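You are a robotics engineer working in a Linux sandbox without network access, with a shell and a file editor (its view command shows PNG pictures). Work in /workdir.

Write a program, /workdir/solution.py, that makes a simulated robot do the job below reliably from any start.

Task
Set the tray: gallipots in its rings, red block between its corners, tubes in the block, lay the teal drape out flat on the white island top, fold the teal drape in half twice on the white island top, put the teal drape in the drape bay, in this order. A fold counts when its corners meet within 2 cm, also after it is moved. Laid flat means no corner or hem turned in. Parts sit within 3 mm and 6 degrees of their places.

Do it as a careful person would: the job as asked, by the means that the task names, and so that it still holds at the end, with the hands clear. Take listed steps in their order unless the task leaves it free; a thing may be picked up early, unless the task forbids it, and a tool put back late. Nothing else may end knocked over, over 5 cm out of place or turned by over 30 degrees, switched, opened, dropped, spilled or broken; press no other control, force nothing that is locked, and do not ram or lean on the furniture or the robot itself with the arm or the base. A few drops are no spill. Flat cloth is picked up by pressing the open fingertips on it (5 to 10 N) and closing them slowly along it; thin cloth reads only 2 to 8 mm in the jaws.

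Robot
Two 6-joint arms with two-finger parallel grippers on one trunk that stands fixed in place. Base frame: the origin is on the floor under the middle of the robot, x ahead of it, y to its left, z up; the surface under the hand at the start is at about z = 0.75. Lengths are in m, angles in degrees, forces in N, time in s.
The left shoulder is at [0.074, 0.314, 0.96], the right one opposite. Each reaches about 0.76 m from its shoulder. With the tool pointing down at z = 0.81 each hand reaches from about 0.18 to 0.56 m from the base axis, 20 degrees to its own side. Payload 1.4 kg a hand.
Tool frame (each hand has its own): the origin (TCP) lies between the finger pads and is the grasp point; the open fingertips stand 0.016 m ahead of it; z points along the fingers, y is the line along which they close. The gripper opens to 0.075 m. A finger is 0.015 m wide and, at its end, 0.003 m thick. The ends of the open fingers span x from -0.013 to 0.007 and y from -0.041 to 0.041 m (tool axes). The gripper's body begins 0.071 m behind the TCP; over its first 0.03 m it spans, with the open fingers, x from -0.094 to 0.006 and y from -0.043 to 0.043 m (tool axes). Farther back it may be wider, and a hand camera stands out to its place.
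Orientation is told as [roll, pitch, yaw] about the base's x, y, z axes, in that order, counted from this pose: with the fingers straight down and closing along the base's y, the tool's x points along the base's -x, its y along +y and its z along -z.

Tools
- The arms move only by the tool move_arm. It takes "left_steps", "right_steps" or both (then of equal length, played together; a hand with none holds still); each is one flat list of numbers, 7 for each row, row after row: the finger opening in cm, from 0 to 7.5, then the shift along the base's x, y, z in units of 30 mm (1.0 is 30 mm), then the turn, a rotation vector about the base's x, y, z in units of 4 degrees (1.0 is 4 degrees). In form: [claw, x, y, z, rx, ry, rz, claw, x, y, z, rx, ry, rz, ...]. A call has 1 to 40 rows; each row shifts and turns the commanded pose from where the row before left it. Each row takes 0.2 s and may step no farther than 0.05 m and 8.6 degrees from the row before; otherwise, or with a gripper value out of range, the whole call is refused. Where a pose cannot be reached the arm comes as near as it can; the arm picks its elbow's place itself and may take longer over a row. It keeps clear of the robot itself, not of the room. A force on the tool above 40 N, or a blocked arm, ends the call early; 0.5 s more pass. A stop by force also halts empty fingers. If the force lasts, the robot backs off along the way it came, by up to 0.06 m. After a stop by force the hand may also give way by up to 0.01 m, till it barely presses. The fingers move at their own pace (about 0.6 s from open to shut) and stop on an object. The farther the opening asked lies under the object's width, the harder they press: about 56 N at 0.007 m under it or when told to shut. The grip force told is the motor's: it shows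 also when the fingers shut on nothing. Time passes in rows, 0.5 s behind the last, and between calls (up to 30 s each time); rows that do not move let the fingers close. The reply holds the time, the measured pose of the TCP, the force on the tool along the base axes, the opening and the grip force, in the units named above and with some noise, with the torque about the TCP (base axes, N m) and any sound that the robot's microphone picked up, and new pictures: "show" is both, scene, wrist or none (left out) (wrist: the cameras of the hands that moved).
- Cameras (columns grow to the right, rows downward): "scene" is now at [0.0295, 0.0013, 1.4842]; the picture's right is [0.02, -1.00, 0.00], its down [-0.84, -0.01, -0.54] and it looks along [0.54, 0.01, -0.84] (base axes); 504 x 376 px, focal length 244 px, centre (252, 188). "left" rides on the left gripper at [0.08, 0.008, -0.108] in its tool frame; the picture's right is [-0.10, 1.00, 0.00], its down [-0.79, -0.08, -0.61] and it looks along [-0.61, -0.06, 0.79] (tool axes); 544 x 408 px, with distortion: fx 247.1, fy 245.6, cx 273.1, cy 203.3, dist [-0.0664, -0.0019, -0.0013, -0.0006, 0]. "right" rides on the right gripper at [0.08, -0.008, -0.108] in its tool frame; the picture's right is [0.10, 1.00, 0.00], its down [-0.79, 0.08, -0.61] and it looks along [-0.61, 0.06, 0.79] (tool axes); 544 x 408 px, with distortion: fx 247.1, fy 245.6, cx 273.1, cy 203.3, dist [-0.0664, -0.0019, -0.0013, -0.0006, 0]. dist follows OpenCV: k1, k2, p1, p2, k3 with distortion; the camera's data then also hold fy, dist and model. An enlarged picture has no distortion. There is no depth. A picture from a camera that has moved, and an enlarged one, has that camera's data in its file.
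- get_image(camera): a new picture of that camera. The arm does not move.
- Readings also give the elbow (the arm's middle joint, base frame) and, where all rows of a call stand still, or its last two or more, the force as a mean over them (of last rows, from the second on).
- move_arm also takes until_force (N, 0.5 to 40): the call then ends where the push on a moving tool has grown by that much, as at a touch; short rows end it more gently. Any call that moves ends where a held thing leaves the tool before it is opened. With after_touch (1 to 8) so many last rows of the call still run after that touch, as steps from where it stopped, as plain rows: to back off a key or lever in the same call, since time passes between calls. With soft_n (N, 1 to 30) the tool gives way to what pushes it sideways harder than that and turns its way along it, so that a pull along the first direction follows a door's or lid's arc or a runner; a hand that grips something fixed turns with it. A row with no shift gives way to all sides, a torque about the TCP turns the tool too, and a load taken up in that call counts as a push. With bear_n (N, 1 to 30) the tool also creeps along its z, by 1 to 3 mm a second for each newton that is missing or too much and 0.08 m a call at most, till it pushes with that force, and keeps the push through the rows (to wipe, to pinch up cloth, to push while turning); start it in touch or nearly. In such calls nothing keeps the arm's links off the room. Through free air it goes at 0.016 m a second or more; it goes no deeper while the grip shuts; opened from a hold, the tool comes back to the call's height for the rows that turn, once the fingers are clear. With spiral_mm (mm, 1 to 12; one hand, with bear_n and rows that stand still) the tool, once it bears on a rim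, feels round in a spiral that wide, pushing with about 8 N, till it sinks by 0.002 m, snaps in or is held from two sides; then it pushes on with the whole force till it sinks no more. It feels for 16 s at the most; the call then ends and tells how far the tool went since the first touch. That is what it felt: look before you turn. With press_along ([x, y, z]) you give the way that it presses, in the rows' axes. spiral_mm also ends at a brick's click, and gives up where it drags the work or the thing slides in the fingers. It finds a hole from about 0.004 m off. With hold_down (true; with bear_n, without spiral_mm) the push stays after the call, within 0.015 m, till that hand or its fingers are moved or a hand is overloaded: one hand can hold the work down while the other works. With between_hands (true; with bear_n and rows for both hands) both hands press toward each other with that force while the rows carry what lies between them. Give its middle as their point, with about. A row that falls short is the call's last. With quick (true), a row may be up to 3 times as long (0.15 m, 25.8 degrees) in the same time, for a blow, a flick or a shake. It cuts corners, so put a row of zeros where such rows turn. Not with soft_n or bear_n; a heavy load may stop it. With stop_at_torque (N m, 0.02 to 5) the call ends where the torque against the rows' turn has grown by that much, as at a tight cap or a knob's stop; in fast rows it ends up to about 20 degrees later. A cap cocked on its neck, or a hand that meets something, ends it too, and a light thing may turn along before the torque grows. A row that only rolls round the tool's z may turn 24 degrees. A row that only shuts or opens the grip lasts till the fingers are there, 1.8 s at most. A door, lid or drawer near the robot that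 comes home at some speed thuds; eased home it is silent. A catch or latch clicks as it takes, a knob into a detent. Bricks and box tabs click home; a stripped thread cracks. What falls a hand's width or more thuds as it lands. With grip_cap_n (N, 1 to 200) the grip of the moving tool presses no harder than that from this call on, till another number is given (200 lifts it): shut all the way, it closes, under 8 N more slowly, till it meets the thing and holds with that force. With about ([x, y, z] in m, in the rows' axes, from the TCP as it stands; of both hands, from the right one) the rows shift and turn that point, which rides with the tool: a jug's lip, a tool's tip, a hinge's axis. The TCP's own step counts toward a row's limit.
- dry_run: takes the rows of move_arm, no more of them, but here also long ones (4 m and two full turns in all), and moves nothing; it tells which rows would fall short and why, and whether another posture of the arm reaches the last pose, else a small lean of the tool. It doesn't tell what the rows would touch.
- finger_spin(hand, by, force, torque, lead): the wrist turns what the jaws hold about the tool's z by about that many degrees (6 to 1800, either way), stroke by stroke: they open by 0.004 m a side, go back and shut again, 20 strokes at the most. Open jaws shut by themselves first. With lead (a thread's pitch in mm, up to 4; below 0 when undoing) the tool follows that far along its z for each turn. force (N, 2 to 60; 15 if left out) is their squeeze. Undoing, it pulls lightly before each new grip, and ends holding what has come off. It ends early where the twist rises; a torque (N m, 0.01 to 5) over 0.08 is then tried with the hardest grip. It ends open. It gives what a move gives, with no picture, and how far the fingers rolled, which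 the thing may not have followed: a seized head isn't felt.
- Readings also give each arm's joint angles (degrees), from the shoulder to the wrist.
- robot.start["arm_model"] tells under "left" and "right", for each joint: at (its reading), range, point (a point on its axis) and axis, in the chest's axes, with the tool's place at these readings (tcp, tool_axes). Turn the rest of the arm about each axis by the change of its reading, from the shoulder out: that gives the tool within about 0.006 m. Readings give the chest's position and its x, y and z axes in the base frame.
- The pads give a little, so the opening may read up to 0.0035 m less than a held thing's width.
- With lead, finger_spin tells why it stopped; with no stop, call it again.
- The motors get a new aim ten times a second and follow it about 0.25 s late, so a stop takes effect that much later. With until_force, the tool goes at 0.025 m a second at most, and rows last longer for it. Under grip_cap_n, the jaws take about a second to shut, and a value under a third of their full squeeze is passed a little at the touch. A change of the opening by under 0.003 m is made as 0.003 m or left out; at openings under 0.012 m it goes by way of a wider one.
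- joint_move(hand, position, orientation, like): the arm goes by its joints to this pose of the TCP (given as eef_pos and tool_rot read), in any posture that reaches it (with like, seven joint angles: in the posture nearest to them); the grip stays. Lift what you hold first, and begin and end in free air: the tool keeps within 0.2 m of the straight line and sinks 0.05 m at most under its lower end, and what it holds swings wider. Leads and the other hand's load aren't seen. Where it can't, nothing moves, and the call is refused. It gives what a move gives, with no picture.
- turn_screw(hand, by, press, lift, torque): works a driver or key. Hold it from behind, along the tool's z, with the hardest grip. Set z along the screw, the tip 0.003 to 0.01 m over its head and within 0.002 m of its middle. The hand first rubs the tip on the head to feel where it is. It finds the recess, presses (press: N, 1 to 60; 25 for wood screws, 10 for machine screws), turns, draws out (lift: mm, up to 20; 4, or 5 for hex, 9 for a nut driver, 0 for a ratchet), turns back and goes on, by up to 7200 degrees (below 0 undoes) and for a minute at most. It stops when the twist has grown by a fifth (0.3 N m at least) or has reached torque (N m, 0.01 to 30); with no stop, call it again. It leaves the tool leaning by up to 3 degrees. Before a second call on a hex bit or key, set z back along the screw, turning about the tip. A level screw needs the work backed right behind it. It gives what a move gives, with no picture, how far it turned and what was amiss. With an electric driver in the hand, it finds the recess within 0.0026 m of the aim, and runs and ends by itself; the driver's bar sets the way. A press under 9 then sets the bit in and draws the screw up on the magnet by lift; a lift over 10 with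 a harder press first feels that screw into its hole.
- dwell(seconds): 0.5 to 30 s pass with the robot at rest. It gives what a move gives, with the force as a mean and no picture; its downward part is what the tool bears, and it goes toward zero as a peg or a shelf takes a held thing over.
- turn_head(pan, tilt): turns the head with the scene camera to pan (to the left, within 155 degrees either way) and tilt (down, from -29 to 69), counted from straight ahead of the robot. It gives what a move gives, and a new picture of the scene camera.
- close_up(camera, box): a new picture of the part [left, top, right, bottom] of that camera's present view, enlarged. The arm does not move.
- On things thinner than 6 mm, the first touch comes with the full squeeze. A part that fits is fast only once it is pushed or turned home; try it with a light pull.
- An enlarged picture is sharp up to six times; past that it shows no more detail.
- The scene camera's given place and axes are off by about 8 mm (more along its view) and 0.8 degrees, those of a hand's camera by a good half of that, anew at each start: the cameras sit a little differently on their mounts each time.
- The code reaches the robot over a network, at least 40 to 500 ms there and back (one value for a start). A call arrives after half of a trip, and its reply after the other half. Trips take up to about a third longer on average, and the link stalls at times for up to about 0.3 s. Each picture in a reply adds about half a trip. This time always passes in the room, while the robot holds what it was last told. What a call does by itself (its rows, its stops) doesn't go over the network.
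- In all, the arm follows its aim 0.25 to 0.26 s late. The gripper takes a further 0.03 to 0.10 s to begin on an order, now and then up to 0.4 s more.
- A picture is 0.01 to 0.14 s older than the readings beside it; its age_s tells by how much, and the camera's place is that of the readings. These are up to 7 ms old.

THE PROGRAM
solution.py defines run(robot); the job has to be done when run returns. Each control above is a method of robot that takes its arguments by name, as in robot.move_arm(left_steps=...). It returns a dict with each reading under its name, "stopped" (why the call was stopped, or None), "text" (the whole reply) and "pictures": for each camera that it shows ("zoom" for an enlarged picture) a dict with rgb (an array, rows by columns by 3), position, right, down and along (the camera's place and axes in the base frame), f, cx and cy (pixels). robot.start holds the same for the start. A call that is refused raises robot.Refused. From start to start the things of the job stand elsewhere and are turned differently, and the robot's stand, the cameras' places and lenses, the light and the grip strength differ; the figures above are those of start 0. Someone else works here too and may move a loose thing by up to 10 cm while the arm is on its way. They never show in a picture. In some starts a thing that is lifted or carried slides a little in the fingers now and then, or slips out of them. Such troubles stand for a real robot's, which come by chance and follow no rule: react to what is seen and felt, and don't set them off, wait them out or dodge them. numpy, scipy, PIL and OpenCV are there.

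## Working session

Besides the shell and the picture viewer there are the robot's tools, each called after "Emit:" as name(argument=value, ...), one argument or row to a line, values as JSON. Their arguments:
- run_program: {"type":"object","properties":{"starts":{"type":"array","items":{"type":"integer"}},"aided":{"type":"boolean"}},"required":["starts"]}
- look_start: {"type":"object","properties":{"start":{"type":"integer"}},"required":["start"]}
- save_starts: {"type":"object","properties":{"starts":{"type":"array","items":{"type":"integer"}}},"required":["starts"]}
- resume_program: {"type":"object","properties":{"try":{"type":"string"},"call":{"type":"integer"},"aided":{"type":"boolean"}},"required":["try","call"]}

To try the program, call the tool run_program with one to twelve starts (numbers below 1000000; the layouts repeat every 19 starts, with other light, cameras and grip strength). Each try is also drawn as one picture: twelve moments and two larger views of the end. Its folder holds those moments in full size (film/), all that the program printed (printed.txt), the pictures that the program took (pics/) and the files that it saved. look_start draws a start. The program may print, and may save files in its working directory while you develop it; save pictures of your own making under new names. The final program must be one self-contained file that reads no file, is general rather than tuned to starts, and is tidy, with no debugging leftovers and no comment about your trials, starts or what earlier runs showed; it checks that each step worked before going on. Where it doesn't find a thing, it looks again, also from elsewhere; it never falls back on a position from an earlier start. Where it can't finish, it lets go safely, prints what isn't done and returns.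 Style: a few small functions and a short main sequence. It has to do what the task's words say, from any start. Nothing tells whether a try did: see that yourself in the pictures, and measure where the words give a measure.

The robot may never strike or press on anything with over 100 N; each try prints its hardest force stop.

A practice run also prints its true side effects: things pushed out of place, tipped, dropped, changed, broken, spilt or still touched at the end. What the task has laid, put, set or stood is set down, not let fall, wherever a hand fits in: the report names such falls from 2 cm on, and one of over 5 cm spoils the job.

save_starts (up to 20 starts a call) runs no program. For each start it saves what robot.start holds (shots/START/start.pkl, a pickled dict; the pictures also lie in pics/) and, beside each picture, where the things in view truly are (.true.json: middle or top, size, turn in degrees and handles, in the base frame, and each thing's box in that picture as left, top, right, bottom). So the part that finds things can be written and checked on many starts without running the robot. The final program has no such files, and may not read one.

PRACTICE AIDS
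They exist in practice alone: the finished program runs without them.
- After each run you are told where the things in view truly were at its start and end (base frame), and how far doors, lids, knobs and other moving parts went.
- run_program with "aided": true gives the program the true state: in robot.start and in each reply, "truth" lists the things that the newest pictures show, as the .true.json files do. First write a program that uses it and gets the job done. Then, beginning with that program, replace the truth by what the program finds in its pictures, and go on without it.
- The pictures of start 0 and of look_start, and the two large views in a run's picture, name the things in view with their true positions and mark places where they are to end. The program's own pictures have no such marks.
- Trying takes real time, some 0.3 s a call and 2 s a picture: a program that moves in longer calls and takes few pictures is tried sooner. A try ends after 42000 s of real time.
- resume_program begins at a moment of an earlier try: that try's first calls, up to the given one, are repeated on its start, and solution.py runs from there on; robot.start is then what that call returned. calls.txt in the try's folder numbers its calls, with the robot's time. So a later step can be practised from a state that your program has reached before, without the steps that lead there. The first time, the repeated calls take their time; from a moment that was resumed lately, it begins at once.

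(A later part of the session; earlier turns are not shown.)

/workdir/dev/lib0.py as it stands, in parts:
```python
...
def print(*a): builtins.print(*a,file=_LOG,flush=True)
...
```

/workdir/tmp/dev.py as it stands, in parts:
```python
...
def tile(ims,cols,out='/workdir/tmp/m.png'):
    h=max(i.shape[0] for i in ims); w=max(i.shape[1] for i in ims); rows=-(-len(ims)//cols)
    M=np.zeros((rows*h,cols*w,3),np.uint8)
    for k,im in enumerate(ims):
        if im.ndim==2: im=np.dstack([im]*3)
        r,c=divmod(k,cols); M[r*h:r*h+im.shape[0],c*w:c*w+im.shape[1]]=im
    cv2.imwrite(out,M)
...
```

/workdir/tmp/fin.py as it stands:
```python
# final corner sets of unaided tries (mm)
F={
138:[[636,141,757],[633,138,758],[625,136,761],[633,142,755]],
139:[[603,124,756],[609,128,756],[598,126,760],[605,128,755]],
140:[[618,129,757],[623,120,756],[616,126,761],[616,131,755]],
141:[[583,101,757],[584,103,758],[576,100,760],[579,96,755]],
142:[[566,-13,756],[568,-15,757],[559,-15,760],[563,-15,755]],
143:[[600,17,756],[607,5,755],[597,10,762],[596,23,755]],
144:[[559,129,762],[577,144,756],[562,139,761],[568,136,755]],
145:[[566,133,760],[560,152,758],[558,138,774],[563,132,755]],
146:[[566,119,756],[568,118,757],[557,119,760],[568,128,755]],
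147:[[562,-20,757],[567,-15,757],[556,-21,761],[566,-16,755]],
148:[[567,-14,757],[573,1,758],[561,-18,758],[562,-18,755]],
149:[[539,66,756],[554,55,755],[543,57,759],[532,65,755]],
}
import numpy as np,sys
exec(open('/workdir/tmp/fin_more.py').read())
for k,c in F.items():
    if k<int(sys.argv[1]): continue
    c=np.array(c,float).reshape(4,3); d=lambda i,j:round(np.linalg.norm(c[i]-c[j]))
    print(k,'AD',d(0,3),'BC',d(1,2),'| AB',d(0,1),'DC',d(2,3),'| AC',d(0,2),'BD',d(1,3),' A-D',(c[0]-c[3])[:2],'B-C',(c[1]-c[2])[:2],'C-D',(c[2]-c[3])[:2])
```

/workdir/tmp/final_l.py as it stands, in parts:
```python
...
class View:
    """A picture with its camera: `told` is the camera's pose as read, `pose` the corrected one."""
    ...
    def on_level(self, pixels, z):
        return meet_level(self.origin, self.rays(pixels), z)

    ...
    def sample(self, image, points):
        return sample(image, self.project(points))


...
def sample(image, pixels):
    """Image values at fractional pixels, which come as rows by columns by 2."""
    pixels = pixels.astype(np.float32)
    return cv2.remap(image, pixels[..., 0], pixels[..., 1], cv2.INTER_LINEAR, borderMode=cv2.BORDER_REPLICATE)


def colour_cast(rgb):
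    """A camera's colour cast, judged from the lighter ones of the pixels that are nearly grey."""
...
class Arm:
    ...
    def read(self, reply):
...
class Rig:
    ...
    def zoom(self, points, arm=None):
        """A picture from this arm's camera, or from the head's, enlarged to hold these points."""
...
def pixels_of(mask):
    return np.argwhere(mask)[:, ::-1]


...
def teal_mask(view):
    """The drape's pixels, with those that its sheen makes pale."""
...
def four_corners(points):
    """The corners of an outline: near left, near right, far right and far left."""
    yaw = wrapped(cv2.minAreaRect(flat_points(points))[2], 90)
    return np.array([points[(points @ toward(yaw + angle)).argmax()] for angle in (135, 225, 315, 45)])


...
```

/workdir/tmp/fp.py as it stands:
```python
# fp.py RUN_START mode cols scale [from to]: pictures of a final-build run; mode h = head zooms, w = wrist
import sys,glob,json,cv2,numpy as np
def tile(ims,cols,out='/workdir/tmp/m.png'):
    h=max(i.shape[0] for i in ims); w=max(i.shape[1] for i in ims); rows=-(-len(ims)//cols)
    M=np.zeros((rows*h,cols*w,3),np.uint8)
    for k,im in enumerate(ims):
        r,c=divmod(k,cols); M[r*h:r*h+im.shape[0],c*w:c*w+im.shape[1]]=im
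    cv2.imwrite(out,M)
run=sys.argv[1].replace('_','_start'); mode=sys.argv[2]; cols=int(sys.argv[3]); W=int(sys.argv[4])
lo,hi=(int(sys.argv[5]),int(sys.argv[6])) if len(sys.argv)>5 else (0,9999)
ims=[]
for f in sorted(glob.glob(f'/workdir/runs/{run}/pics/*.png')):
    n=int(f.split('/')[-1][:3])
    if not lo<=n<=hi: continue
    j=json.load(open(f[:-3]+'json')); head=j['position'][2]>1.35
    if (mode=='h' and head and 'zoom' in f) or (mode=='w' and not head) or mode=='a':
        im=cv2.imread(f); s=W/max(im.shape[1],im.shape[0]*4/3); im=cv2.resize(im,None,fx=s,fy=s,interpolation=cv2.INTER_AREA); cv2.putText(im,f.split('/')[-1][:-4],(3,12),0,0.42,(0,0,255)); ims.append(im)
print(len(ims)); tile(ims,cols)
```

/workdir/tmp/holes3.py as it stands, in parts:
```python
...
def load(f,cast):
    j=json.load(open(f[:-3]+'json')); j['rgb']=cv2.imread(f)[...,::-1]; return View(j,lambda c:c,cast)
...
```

```bash
cd /workdir && cat >> tmp/fin_more.py <<'E'
F[312]=[564,84,757,563,82,758,554,80,760,562,87,755]
F[313]=[546,-11,757,550,-6,757,543,-18,759,543,-15,755]
F[314]=[621,37,758,630,55,757,617,54,761,619,40,755]
F[315]=[548,119,755,562,125,755,551,123,760,552,125,755]
F[316]=[555,125,756,564,130,756,555,127,760,557,128,755]
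F[317]=[583,145,756,598,149,755,590,145,760,575,143,755]
F[318]=[554,-20,757,556,-13,758,541,-21,760,551,-22,755]
F[320]=[450,-272,768,463,-258,753,467,-257,754,445,-279,751]
F[321]=[558,82,757,563,81,758,555,78,761,558,81,755]
F[322]=[552,82,756,560,83,757,549,77,760,556,84,755]
F[323]=[568,78,757,572,82,757,556,83,762,567,84,755]
F[324]=[576,98,756,579,92,757,575,98,761,567,95,755]
F[325]=[568,27,762,562,51,760,559,63,769,571,35,755]
F[326]=[596,134,756,595,127,758,588,123,759,589,123,755]
F[327]=[610,46,756,615,43,757,606,40,760,605,42,755]
F[328]=[604,134,757,606,132,758,597,134,760,604,137,755]
F[329]=[602,127,757,602,134,758,596,135,760,595,121,755]
F[330]=[607,135,756,612,137,757,603,135,760,601,134,755]
F[331]=[574,97,756,570,98,758,562,93,760,570,93,755]
E
python3 tmp/fin.py 312; for s in $(seq 322 331); do echo "$s: $(cat runs/184_start$s/printed.txt)"; done; timeout 100 python3 tmp/fs.py 184; cat tmp/fs.py; ls tmp/*.py | tr '\n' ' ' | cut -c1-1500; ls runs/184_start322/pics | grep scene | grep png | tr '\n' ' '
```

```text
312 AD 4 BC 9 | AB 2 DC 12 | AC 11 BD 6  A-D [ 2. -3.] B-C [9. 2.] C-D [-8. -7.]
313 AD 5 BC 14 | AB 6 DC 5 | AC 8 BD 12  A-D [3. 4.] B-C [ 7. 12.] C-D [ 0. -3.]
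314 AD 5 BC 14 | AB 20 DC 15 | AC 18 BD 19  A-D [ 2. -3.] B-C [13.  1.] C-D [-2. 14.]
315 AD 7 BC 12 | AB 15 DC 5 | AC 7 BD 10  A-D [-4. -6.] B-C [11.  2.] C-D [-1. -2.]
316 AD 4 BC 10 | AB 10 DC 5 | AC 4 BD 7  A-D [-2. -3.] B-C [9. 3.] C-D [-2. -1.]
317 AD 8 BC 10 | AB 16 DC 16 | AC 8 BD 24  A-D [8. 2.] B-C [8. 4.] C-D [15.  2.]
318 AD 4 BC 17 | AB 7 DC 11 | AC 13 BD 11  A-D [3. 2.] B-C [15.  8.] C-D [-10.   1.]
320 AD 19 BC 4 | AB 24 DC 31 | AC 27 BD 28  A-D [5. 7.] B-C [-4. -1.] C-D [22. 22.]
321 AD 2 BC 9 | AB 5 DC 7 | AC 6 BD 6  A-D [0. 1.] B-C [8. 3.] C-D [-3. -3.]
322 AD 5 BC 13 | AB 8 DC 11 | AC 7 BD 5  A-D [-4. -2.] B-C [11.  6.] C-D [-7. -7.]
323 AD 6 BC 17 | AB 6 DC 13 | AC 14 BD 6  A-D [ 1. -6.] B-C [16. -1.] C-D [-11.  -1.]
324 AD 10 BC 8 | AB 7 DC 10 | AC 5 BD 13  A-D [9. 3.] B-C [ 4. -6.] C-D [8. 3.]
325 AD 11 BC 15 | AB 25 DC 34 | AC 38 BD 19  A-D [-3. -8.] B-C [  3. -12.] C-D [-12.  28.]
326 AD 13 BC 8 | AB 7 DC 4 | AC 14 BD 8  A-D [ 7. 11.] B-C [7. 4.] C-D [-1.  0.]
327 AD 6 BC 10 | AB 6 DC 5 | AC 8 BD 10  A-D [5. 4.] B-C [9. 3.] C-D [ 1. -2.]
328 AD 4 BC 9 | AB 3 DC 9 | AC 8 BD 6  A-D [ 0. -3.] B-C [ 9. -2.] C-D [-7. -3.]
329 AD 9 BC 6 | AB 7 DC 15 | AC 10 BD 15  A-D [7. 6.] B-C [ 6. -1.] C-D [ 1. 14.]
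330 AD 6 BC 10 | AB 5 DC 5 | AC 6 BD 12  A-D [6. 1.] B-C [9. 2.] C-D [2. 1.]
331 AD 6 BC 10 | AB 5 DC 9 | AC 13 BD 6  A-D [4. 4.] B-C [8. 5.] C-D [-8.  0.]
322: 
323: 
324: 
325: 
326: 
327: 
328: 
329: 
330: 
331: 
# fs.py RUN: top-down views (1 px = 1 mm, grid 20 mm) of the packet after fold 2 and in the bay, final-build runs
exec(open('/workdir/tmp/dev.py').read())
import json
def log(*a): pass
ims=[]
for d in sorted(glob.glob(f'/workdir/runs/{sys.argv[1]}_start*')):
    if 'Stopped' in open(d+'/printed.txt').read(): continue
    L=[f for f in sorted(glob.glob(d+'/pics/*zoom.png')) if json.load(open(f[:-3]+'json'))['position'][2]>1.35]
    for f in (L[-3],L[-1]):
        j=json.load(open(f[:-3]+'json')); j['rgb']=cv2.imread(f)[...,::-1]
        v=View(j,lambda c:c,colour_cast(j['rgb'])); p=v.on_level(pixels_of(teal_mask(v)),.758); c=four_corners(p); m=c.mean(0)
        w=unit(c[2]-c[1]+c[3]-c[0]); a=np.cross(UP,w); t=np.arange(140,-140,-1)/1000
        im=np.clip(v.sample(v.rgb,m+t[:,None,None]*w+t[None,:,None]*a)[...,::-1]*1.35,0,255).astype(np.uint8).copy()
        cv2.putText(im,d[-3:],(230,275),0,0.5,(0,0,255)); cv2.line(im,(5,5),(25,5),(0,0,255)); cv2.line(im,(5,5),(5,25),(0,0,255)); ims.append(im)
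tile(ims,6)
tmp/a1.py tmp/a10.py tmp/a2.py tmp/a3.py tmp/a4.py tmp/a5.py tmp/a6.py tmp/a7.py tmp/a8.py tmp/a9.py tmp/c1.py tmp/cal1.py tmp/caps.py tmp/cov.py tmp/dev.py tmp/du.py tmp/du2.py tmp/e.py tmp/e1.py tmp/ed.py tmp/edit.py tmp/f1.py tmp/f2.py tmp/f3.py tmp/f4.py tmp/fake.py tmp/fin.py tmp/fin_more.py tmp/final_a.py tmp/final_b.py tmp/final_c.py tmp/final_d.py tmp/final_e.py tmp/final_f.py tmp/final_g.py tmp/final_h.py tmp/final_i.py tmp/final_j.py tmp/final_k.py tmp/final_l.py tmp/fl.py tmp/fp.py tmp/fq.py tmp/fr.py tmp/frc.py tmp/fs.py tmp/fstat.py tmp/g.py tmp/g1.py tmp/g2.py tmp/g3.py tmp/gb.py tmp/gb2.py tmp/gb3.py tmp/geo.py tmp/geo2.py tmp/geo3.py tmp/geo4.py tmp/geo5.py tmp/gr.py tmp/gr2.py tmp/hem.py tmp/holes.py tmp/holes2.py tmp/holes3.py tmp/holes4.py tmp/id1.py tmp/id2.py tmp/jaw.py tmp/jm.py tmp/k1.py tmp/k2.py tmp/k3.py tmp/k4.py tmp/kin.py tmp/lat.py tmp/layer.py tmp/lip.py tmp/lips.py tmp/lips2.py tmp/m1.py tmp/m2.py tmp/marks.py tmp/mont.py tmp/notch.py tmp/p1.py tmp/p3_old.py tmp/p3_w38.py tmp/p3_w40a.py tmp/p4_w37.py tmp/p4_w38.py tmp/p5_036.py tmp/p5_065.py tmp/p5_070.py tmp/p5_075.py tmp/p5_078.py tmp/p5_081.py tmp/p5_081b.py tmp/p5_106.py tmp/p5_112.py tmp/p5_116.py tmp/p5_127.py tmp/p5_131.py tmp/p5_137.py tmp/p5_140.py tmp/p5_144.py tmp/p5_before_merge.py tmp/p5_old.py tmp/p5_w33.py tmp/p5_w34.py tmp/p5_w35.py tmp/p5_w36.py tmp/p5_w37.py tmp/p5_w38.py tmp/p5_w39a.py tmp/pk.py tmp/pk1.py tmp/pk2.py tmp/pnpall.py tmp/q1.py tmp/q2.py tmp/q3.py tmp/r1.py tmp/r
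000_scene.png 002_scene.png 028_scene.png 071_scene.png 106_scene.png 116_scene.png 153_scene.png 197_scene.png 247_scene.png 277_scene.png 279_scene.png 281_scene.png 317_scene.png 326_scene.png 328_scene.png 330_scene.png 343_scene.png 351_scene.png 353_scene.png 355_scene.png 371_scene.png 393_scene.png 436_scene.png 438_scene.png 440_scene.png 450_scene.png 466_scene.png 
```

View /workdir/tmp/m.png

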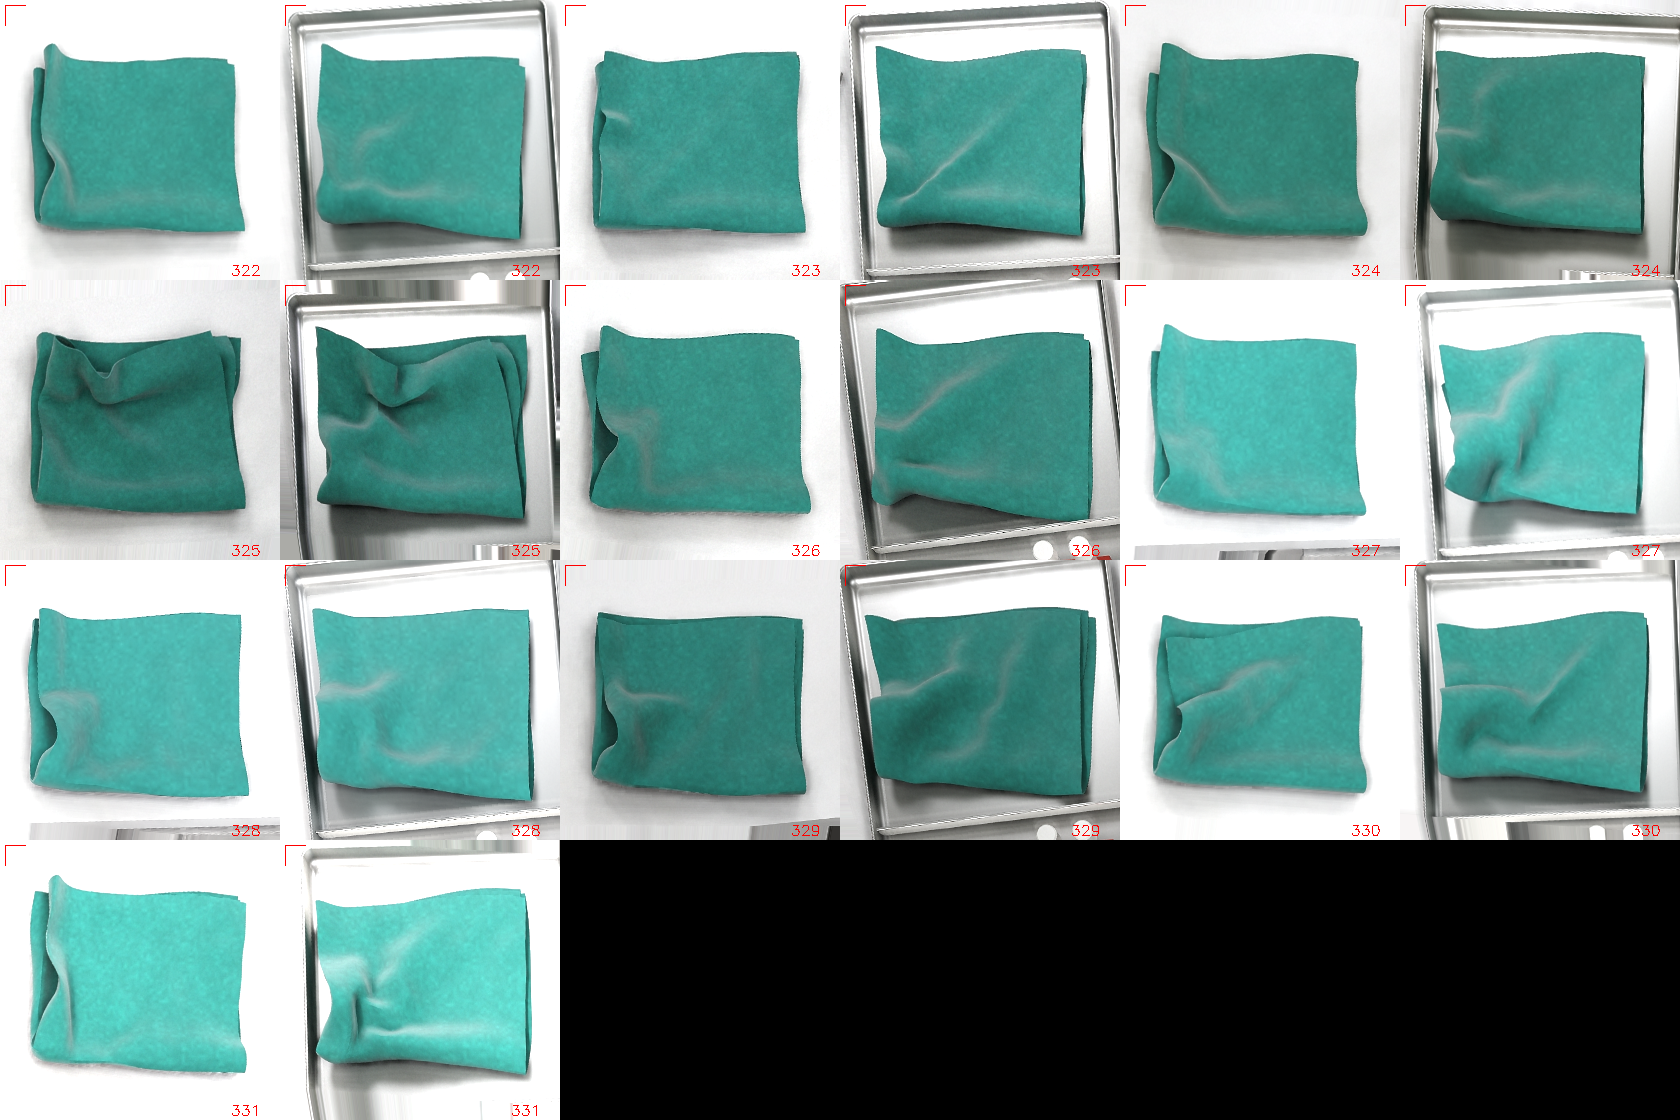

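```bash
cd /workdir && cat > tmp/flatv.py <<'E'
exec(open('/workdir/tmp/dev.py').read())
import json
def log(*a): pass
ims=[]
for d in sorted(glob.glob('/workdir/runs/184_start*'))+sorted(glob.glob('/workdir/runs/183_start*')):
    L=[f for f in sorted(glob.glob(d+'/pics/*zoom.png')) if json.load(open(f[:-3]+'json'))['position'][2]>1.35]
    best=None
    for f in L[::-1]:
        try:
            j=json.load(open(f[:-3]+'json')); j['rgb']=cv2.imread(f)[...,::-1]
            v=View(j,lambda c:c,colour_cast(j['rgb'])); p=v.on_level(pixels_of(teal_mask(v)),.752)
            a=cv2.contourArea(cv2.convexHull(p[:,:2].astype(np.float32)))
        except Exception as e: continue
        if a>0.11:
            best=(v,p); break
    if best is None: print(d,'none'); continue
    v,p=best; m=four_corners(p).mean(0); t=np.arange(160,-160,-1)/650
    im=np.clip(v.sample(v.rgb,m+t[:,None,None]*np.array([1.,0,0])+t[None,:,None]*np.array([0,1.,0]))[...,::-1]*1.25,0,255).astype(np.uint8).copy()
    cv2.putText(im,d[-3:],(270,315),0,0.5,(0,0,255)); ims.append(im)
tile(ims,5)
E
timeout 150 python3 tmp/flatv.py; cmp solution.py tmp/final_l.py && echo same; grep -nE "open\(|imwrite|imread|pickle|truth|print\(" solution.py; sed -n '/^def run(robot)/,$p' solution.py
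```

```text
same
2107:        print(f"Stopped because {trouble}. Not done: {', '.join(name for name, _ in to_do)}.")
def run(robot):
    rig, to_do = Rig(robot), list(JOB)
    try:
        tray = get_bearings(rig)
        while to_do:
            attempt(rig, tray, to_do[0][1])
            del to_do[0]
    except Exception as trouble:
        clear_hands(rig)
        print(f"Stopped because {trouble}. Not done: {', '.join(name for name, _ in to_do)}.")
```

View /workdir/tmp/m.png

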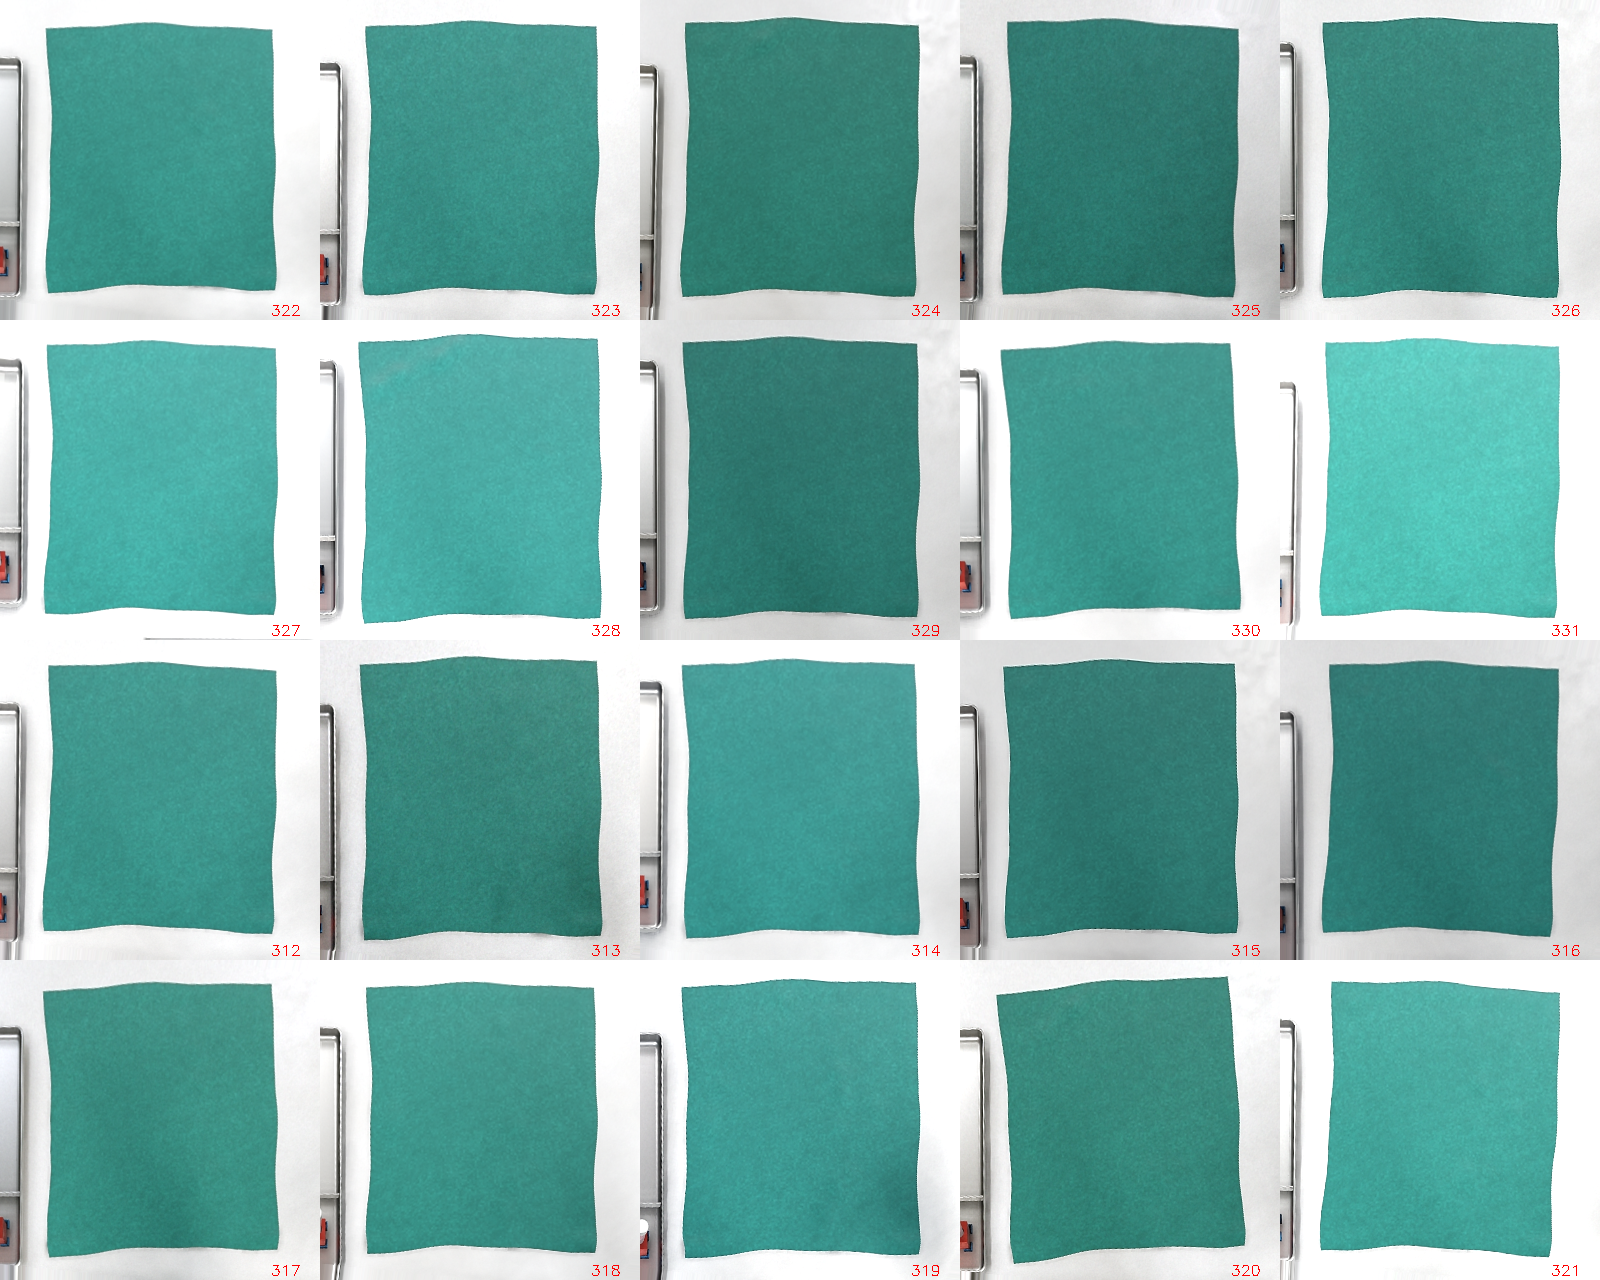

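```bash
cd /workdir && head -c 700 runs/184_start328/calls.txt; echo; ls runs/184_start328; grep -ilE "slip|leaves|left the|thud|drop" runs/18[34]_start*/calls.txt; cat > tmp/seqv.py <<'E'
exec(open('/workdir/tmp/dev.py').read())
import json
def log(*a): pass
for d in sorted(glob.glob('/workdir/runs/184_start*')):
    L=[f for f in sorted(glob.glob(d+'/pics/*zoom.png')) if json.load(open(f[:-3]+'json'))['position'][2]>1.35]
    out=[]
    for f in L:
        try:
            j=json.load(open(f[:-3]+'json')); j['rgb']=cv2.imread(f)[...,::-1]
            v=View(j,lambda c:c,colour_cast(j['rgb'])); p=v.on_level(pixels_of(teal_mask(v)),.752)
            a=cv2.contourArea(cv2.convexHull(p[:,:2].astype(np.float32)))
        except Exception as e: a=0
        out.append(f"{f.split('/')[-1][:3]}:{a*1000:.0f}")
    print(d[-3:],' '.join(out))
E
timeout 150 python3 tmp/seqv.py
```

```text
1 3.9 s move_arm
2 5.1 s turn_head
3 5.3 s close_up
4 9.8 s move_arm
5 9.9 s get_image
6 12.7 s move_arm
7 12.7 s get_image
8 15.5 s move_arm
9 15.6 s get_image
10 18.4 s move_arm
11 18.5 s get_image
12 22.1 s move_arm
13 28.7 s move_arm
14 28.8 s get_image
15 31.6 s move_arm
16 31.7 s get_image
17 34.5 s move_arm
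18 34.6 s get_image
19 37.5 s move_arm
20 37.6 s get_image
21 45.5 s move_arm
22 48.1 s turn_head
23 48.2 s close_up
24 51.1 s move_arm
25 51.2 s close_up
26 52.9 s move_arm
27 53.0 s close_up
28 54.3 s move_arm
29 55.1 s move_arm
30 55.1 s close_up
31 57.4 s move_arm
32 58.8 s move_arm
33 61.0 s move_arm
34 61.1 s close_up
35 61.2 s get_image
36 62.2 s move_arm
37 63.0 s move_arm

calls.txt
film
film.png
pics
printed.txt
solution.py
322 003:0 029:1 072:1 107:1 117:1 154:1 198:1 248:77 278:144 280:144 282:144 318:72 327:73 329:73 331:73 344:71 352:72 354:71 356:72 372:62 394:65 421:24 424:25 437:37 439:37 441:37 451:37 467:38
323 003:0 029:1 090:1 160:1 194:1 229:1 294:80 326:150 328:150 330:150 362:74 370:76 372:76 374:76 387:75 395:76 397:76 399:76 412:68 432:68 459:30 462:30 476:38 478:38 480:38 490:38 506:39
324 003:0 029:2 069:2 106:2 148:2 184:2 257:82 287:154 289:154 291:154 325:77 327:77 329:77 342:78 350:79 352:79 354:79 365:68 385:72 412:20 415:22 424:23 427:23 441:40 443:40 445:40 455:40 470:38
325 003:0 029:4 080:4 120:4 157:4 199:4 233:80 244:79 274:151 276:151 278:151 310:74 319:77 321:77 323:77 336:76 344:77 352:78 354:78 364:65 384:71 411:16 414:16 428:38 430:38 432:38 440:38 461:39
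326 003:0 028:0 070:0 110:0 151:0 201:0 246:83 255:81 284:156 286:156 288:156 320:78 322:78 324:78 337:80 345:81 347:81 349:81 362:73 382:73 409:21 412:24 426:40 428:40 430:40 438:41 458:41
327 003:0 029:4 070:4 107:4 139:4 188:4 227:79 258:149 260:149 262:149 293:75 295:75 297:75 310:76 318:76 320:76 322:76 334:67 354:69 383:25 386:27 400:38 402:38 404:38 414:38 431:35
328 003:0 028:0 068:0 117:0 128:0 191:0 245:0 305:87 337:162 339:162 341:162 372:79 380:81 382:81 384:81 397:80 405:82 407:82 409:82 419:69 439:73 466:21 469:23 483:40 485:40 487:40 497:41 517:42
329 003:0 029:0 068:0 110:0 145:0 195:0 243:82 273:155 275:155 277:155 309:78 311:78 313:78 326:79 334:81 336:81 338:81 348:70 368:71 393:23 396:23 410:38 412:38 414:38 422:38 439:41
330 003:0 028:0 066:0 100:0 140:0 178:0 230:79 263:149 265:149 267:149 300:75 302:75 304:75 317:76 325:76 327:76 329:76 339:66 359:67 384:21 387:20 401:36 403:36 405:36 415:36 432:36
331 003:0 029:1 062:1 099:1 139:1 180:1 223:82 256:155 258:155 260:155 293:78 295:78 297:78 310:79 318:80 320:80 322:80 332:69 352:73 379:17 382:18 396:40 398:40 400:40 410:40 427:38
```

```bash
cd /workdir && timeout 60 python3 tmp/fp.py 184_328 a 5 320 116 135
```

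```text
8
```

View /workdir/tmp/m.png

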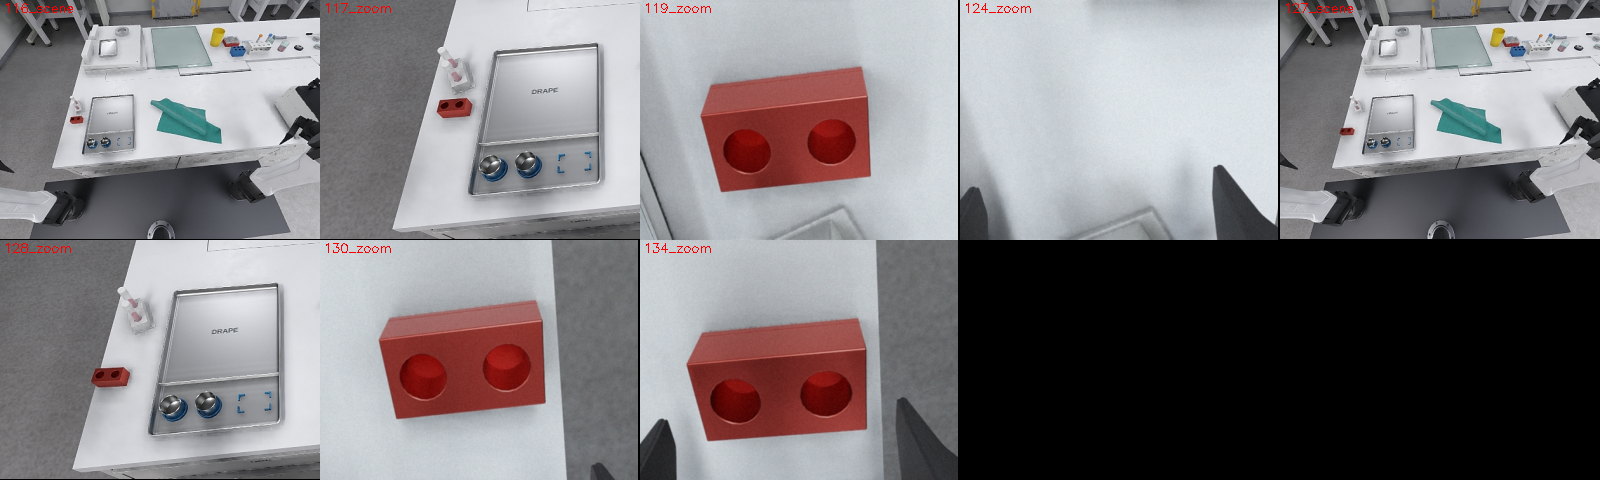

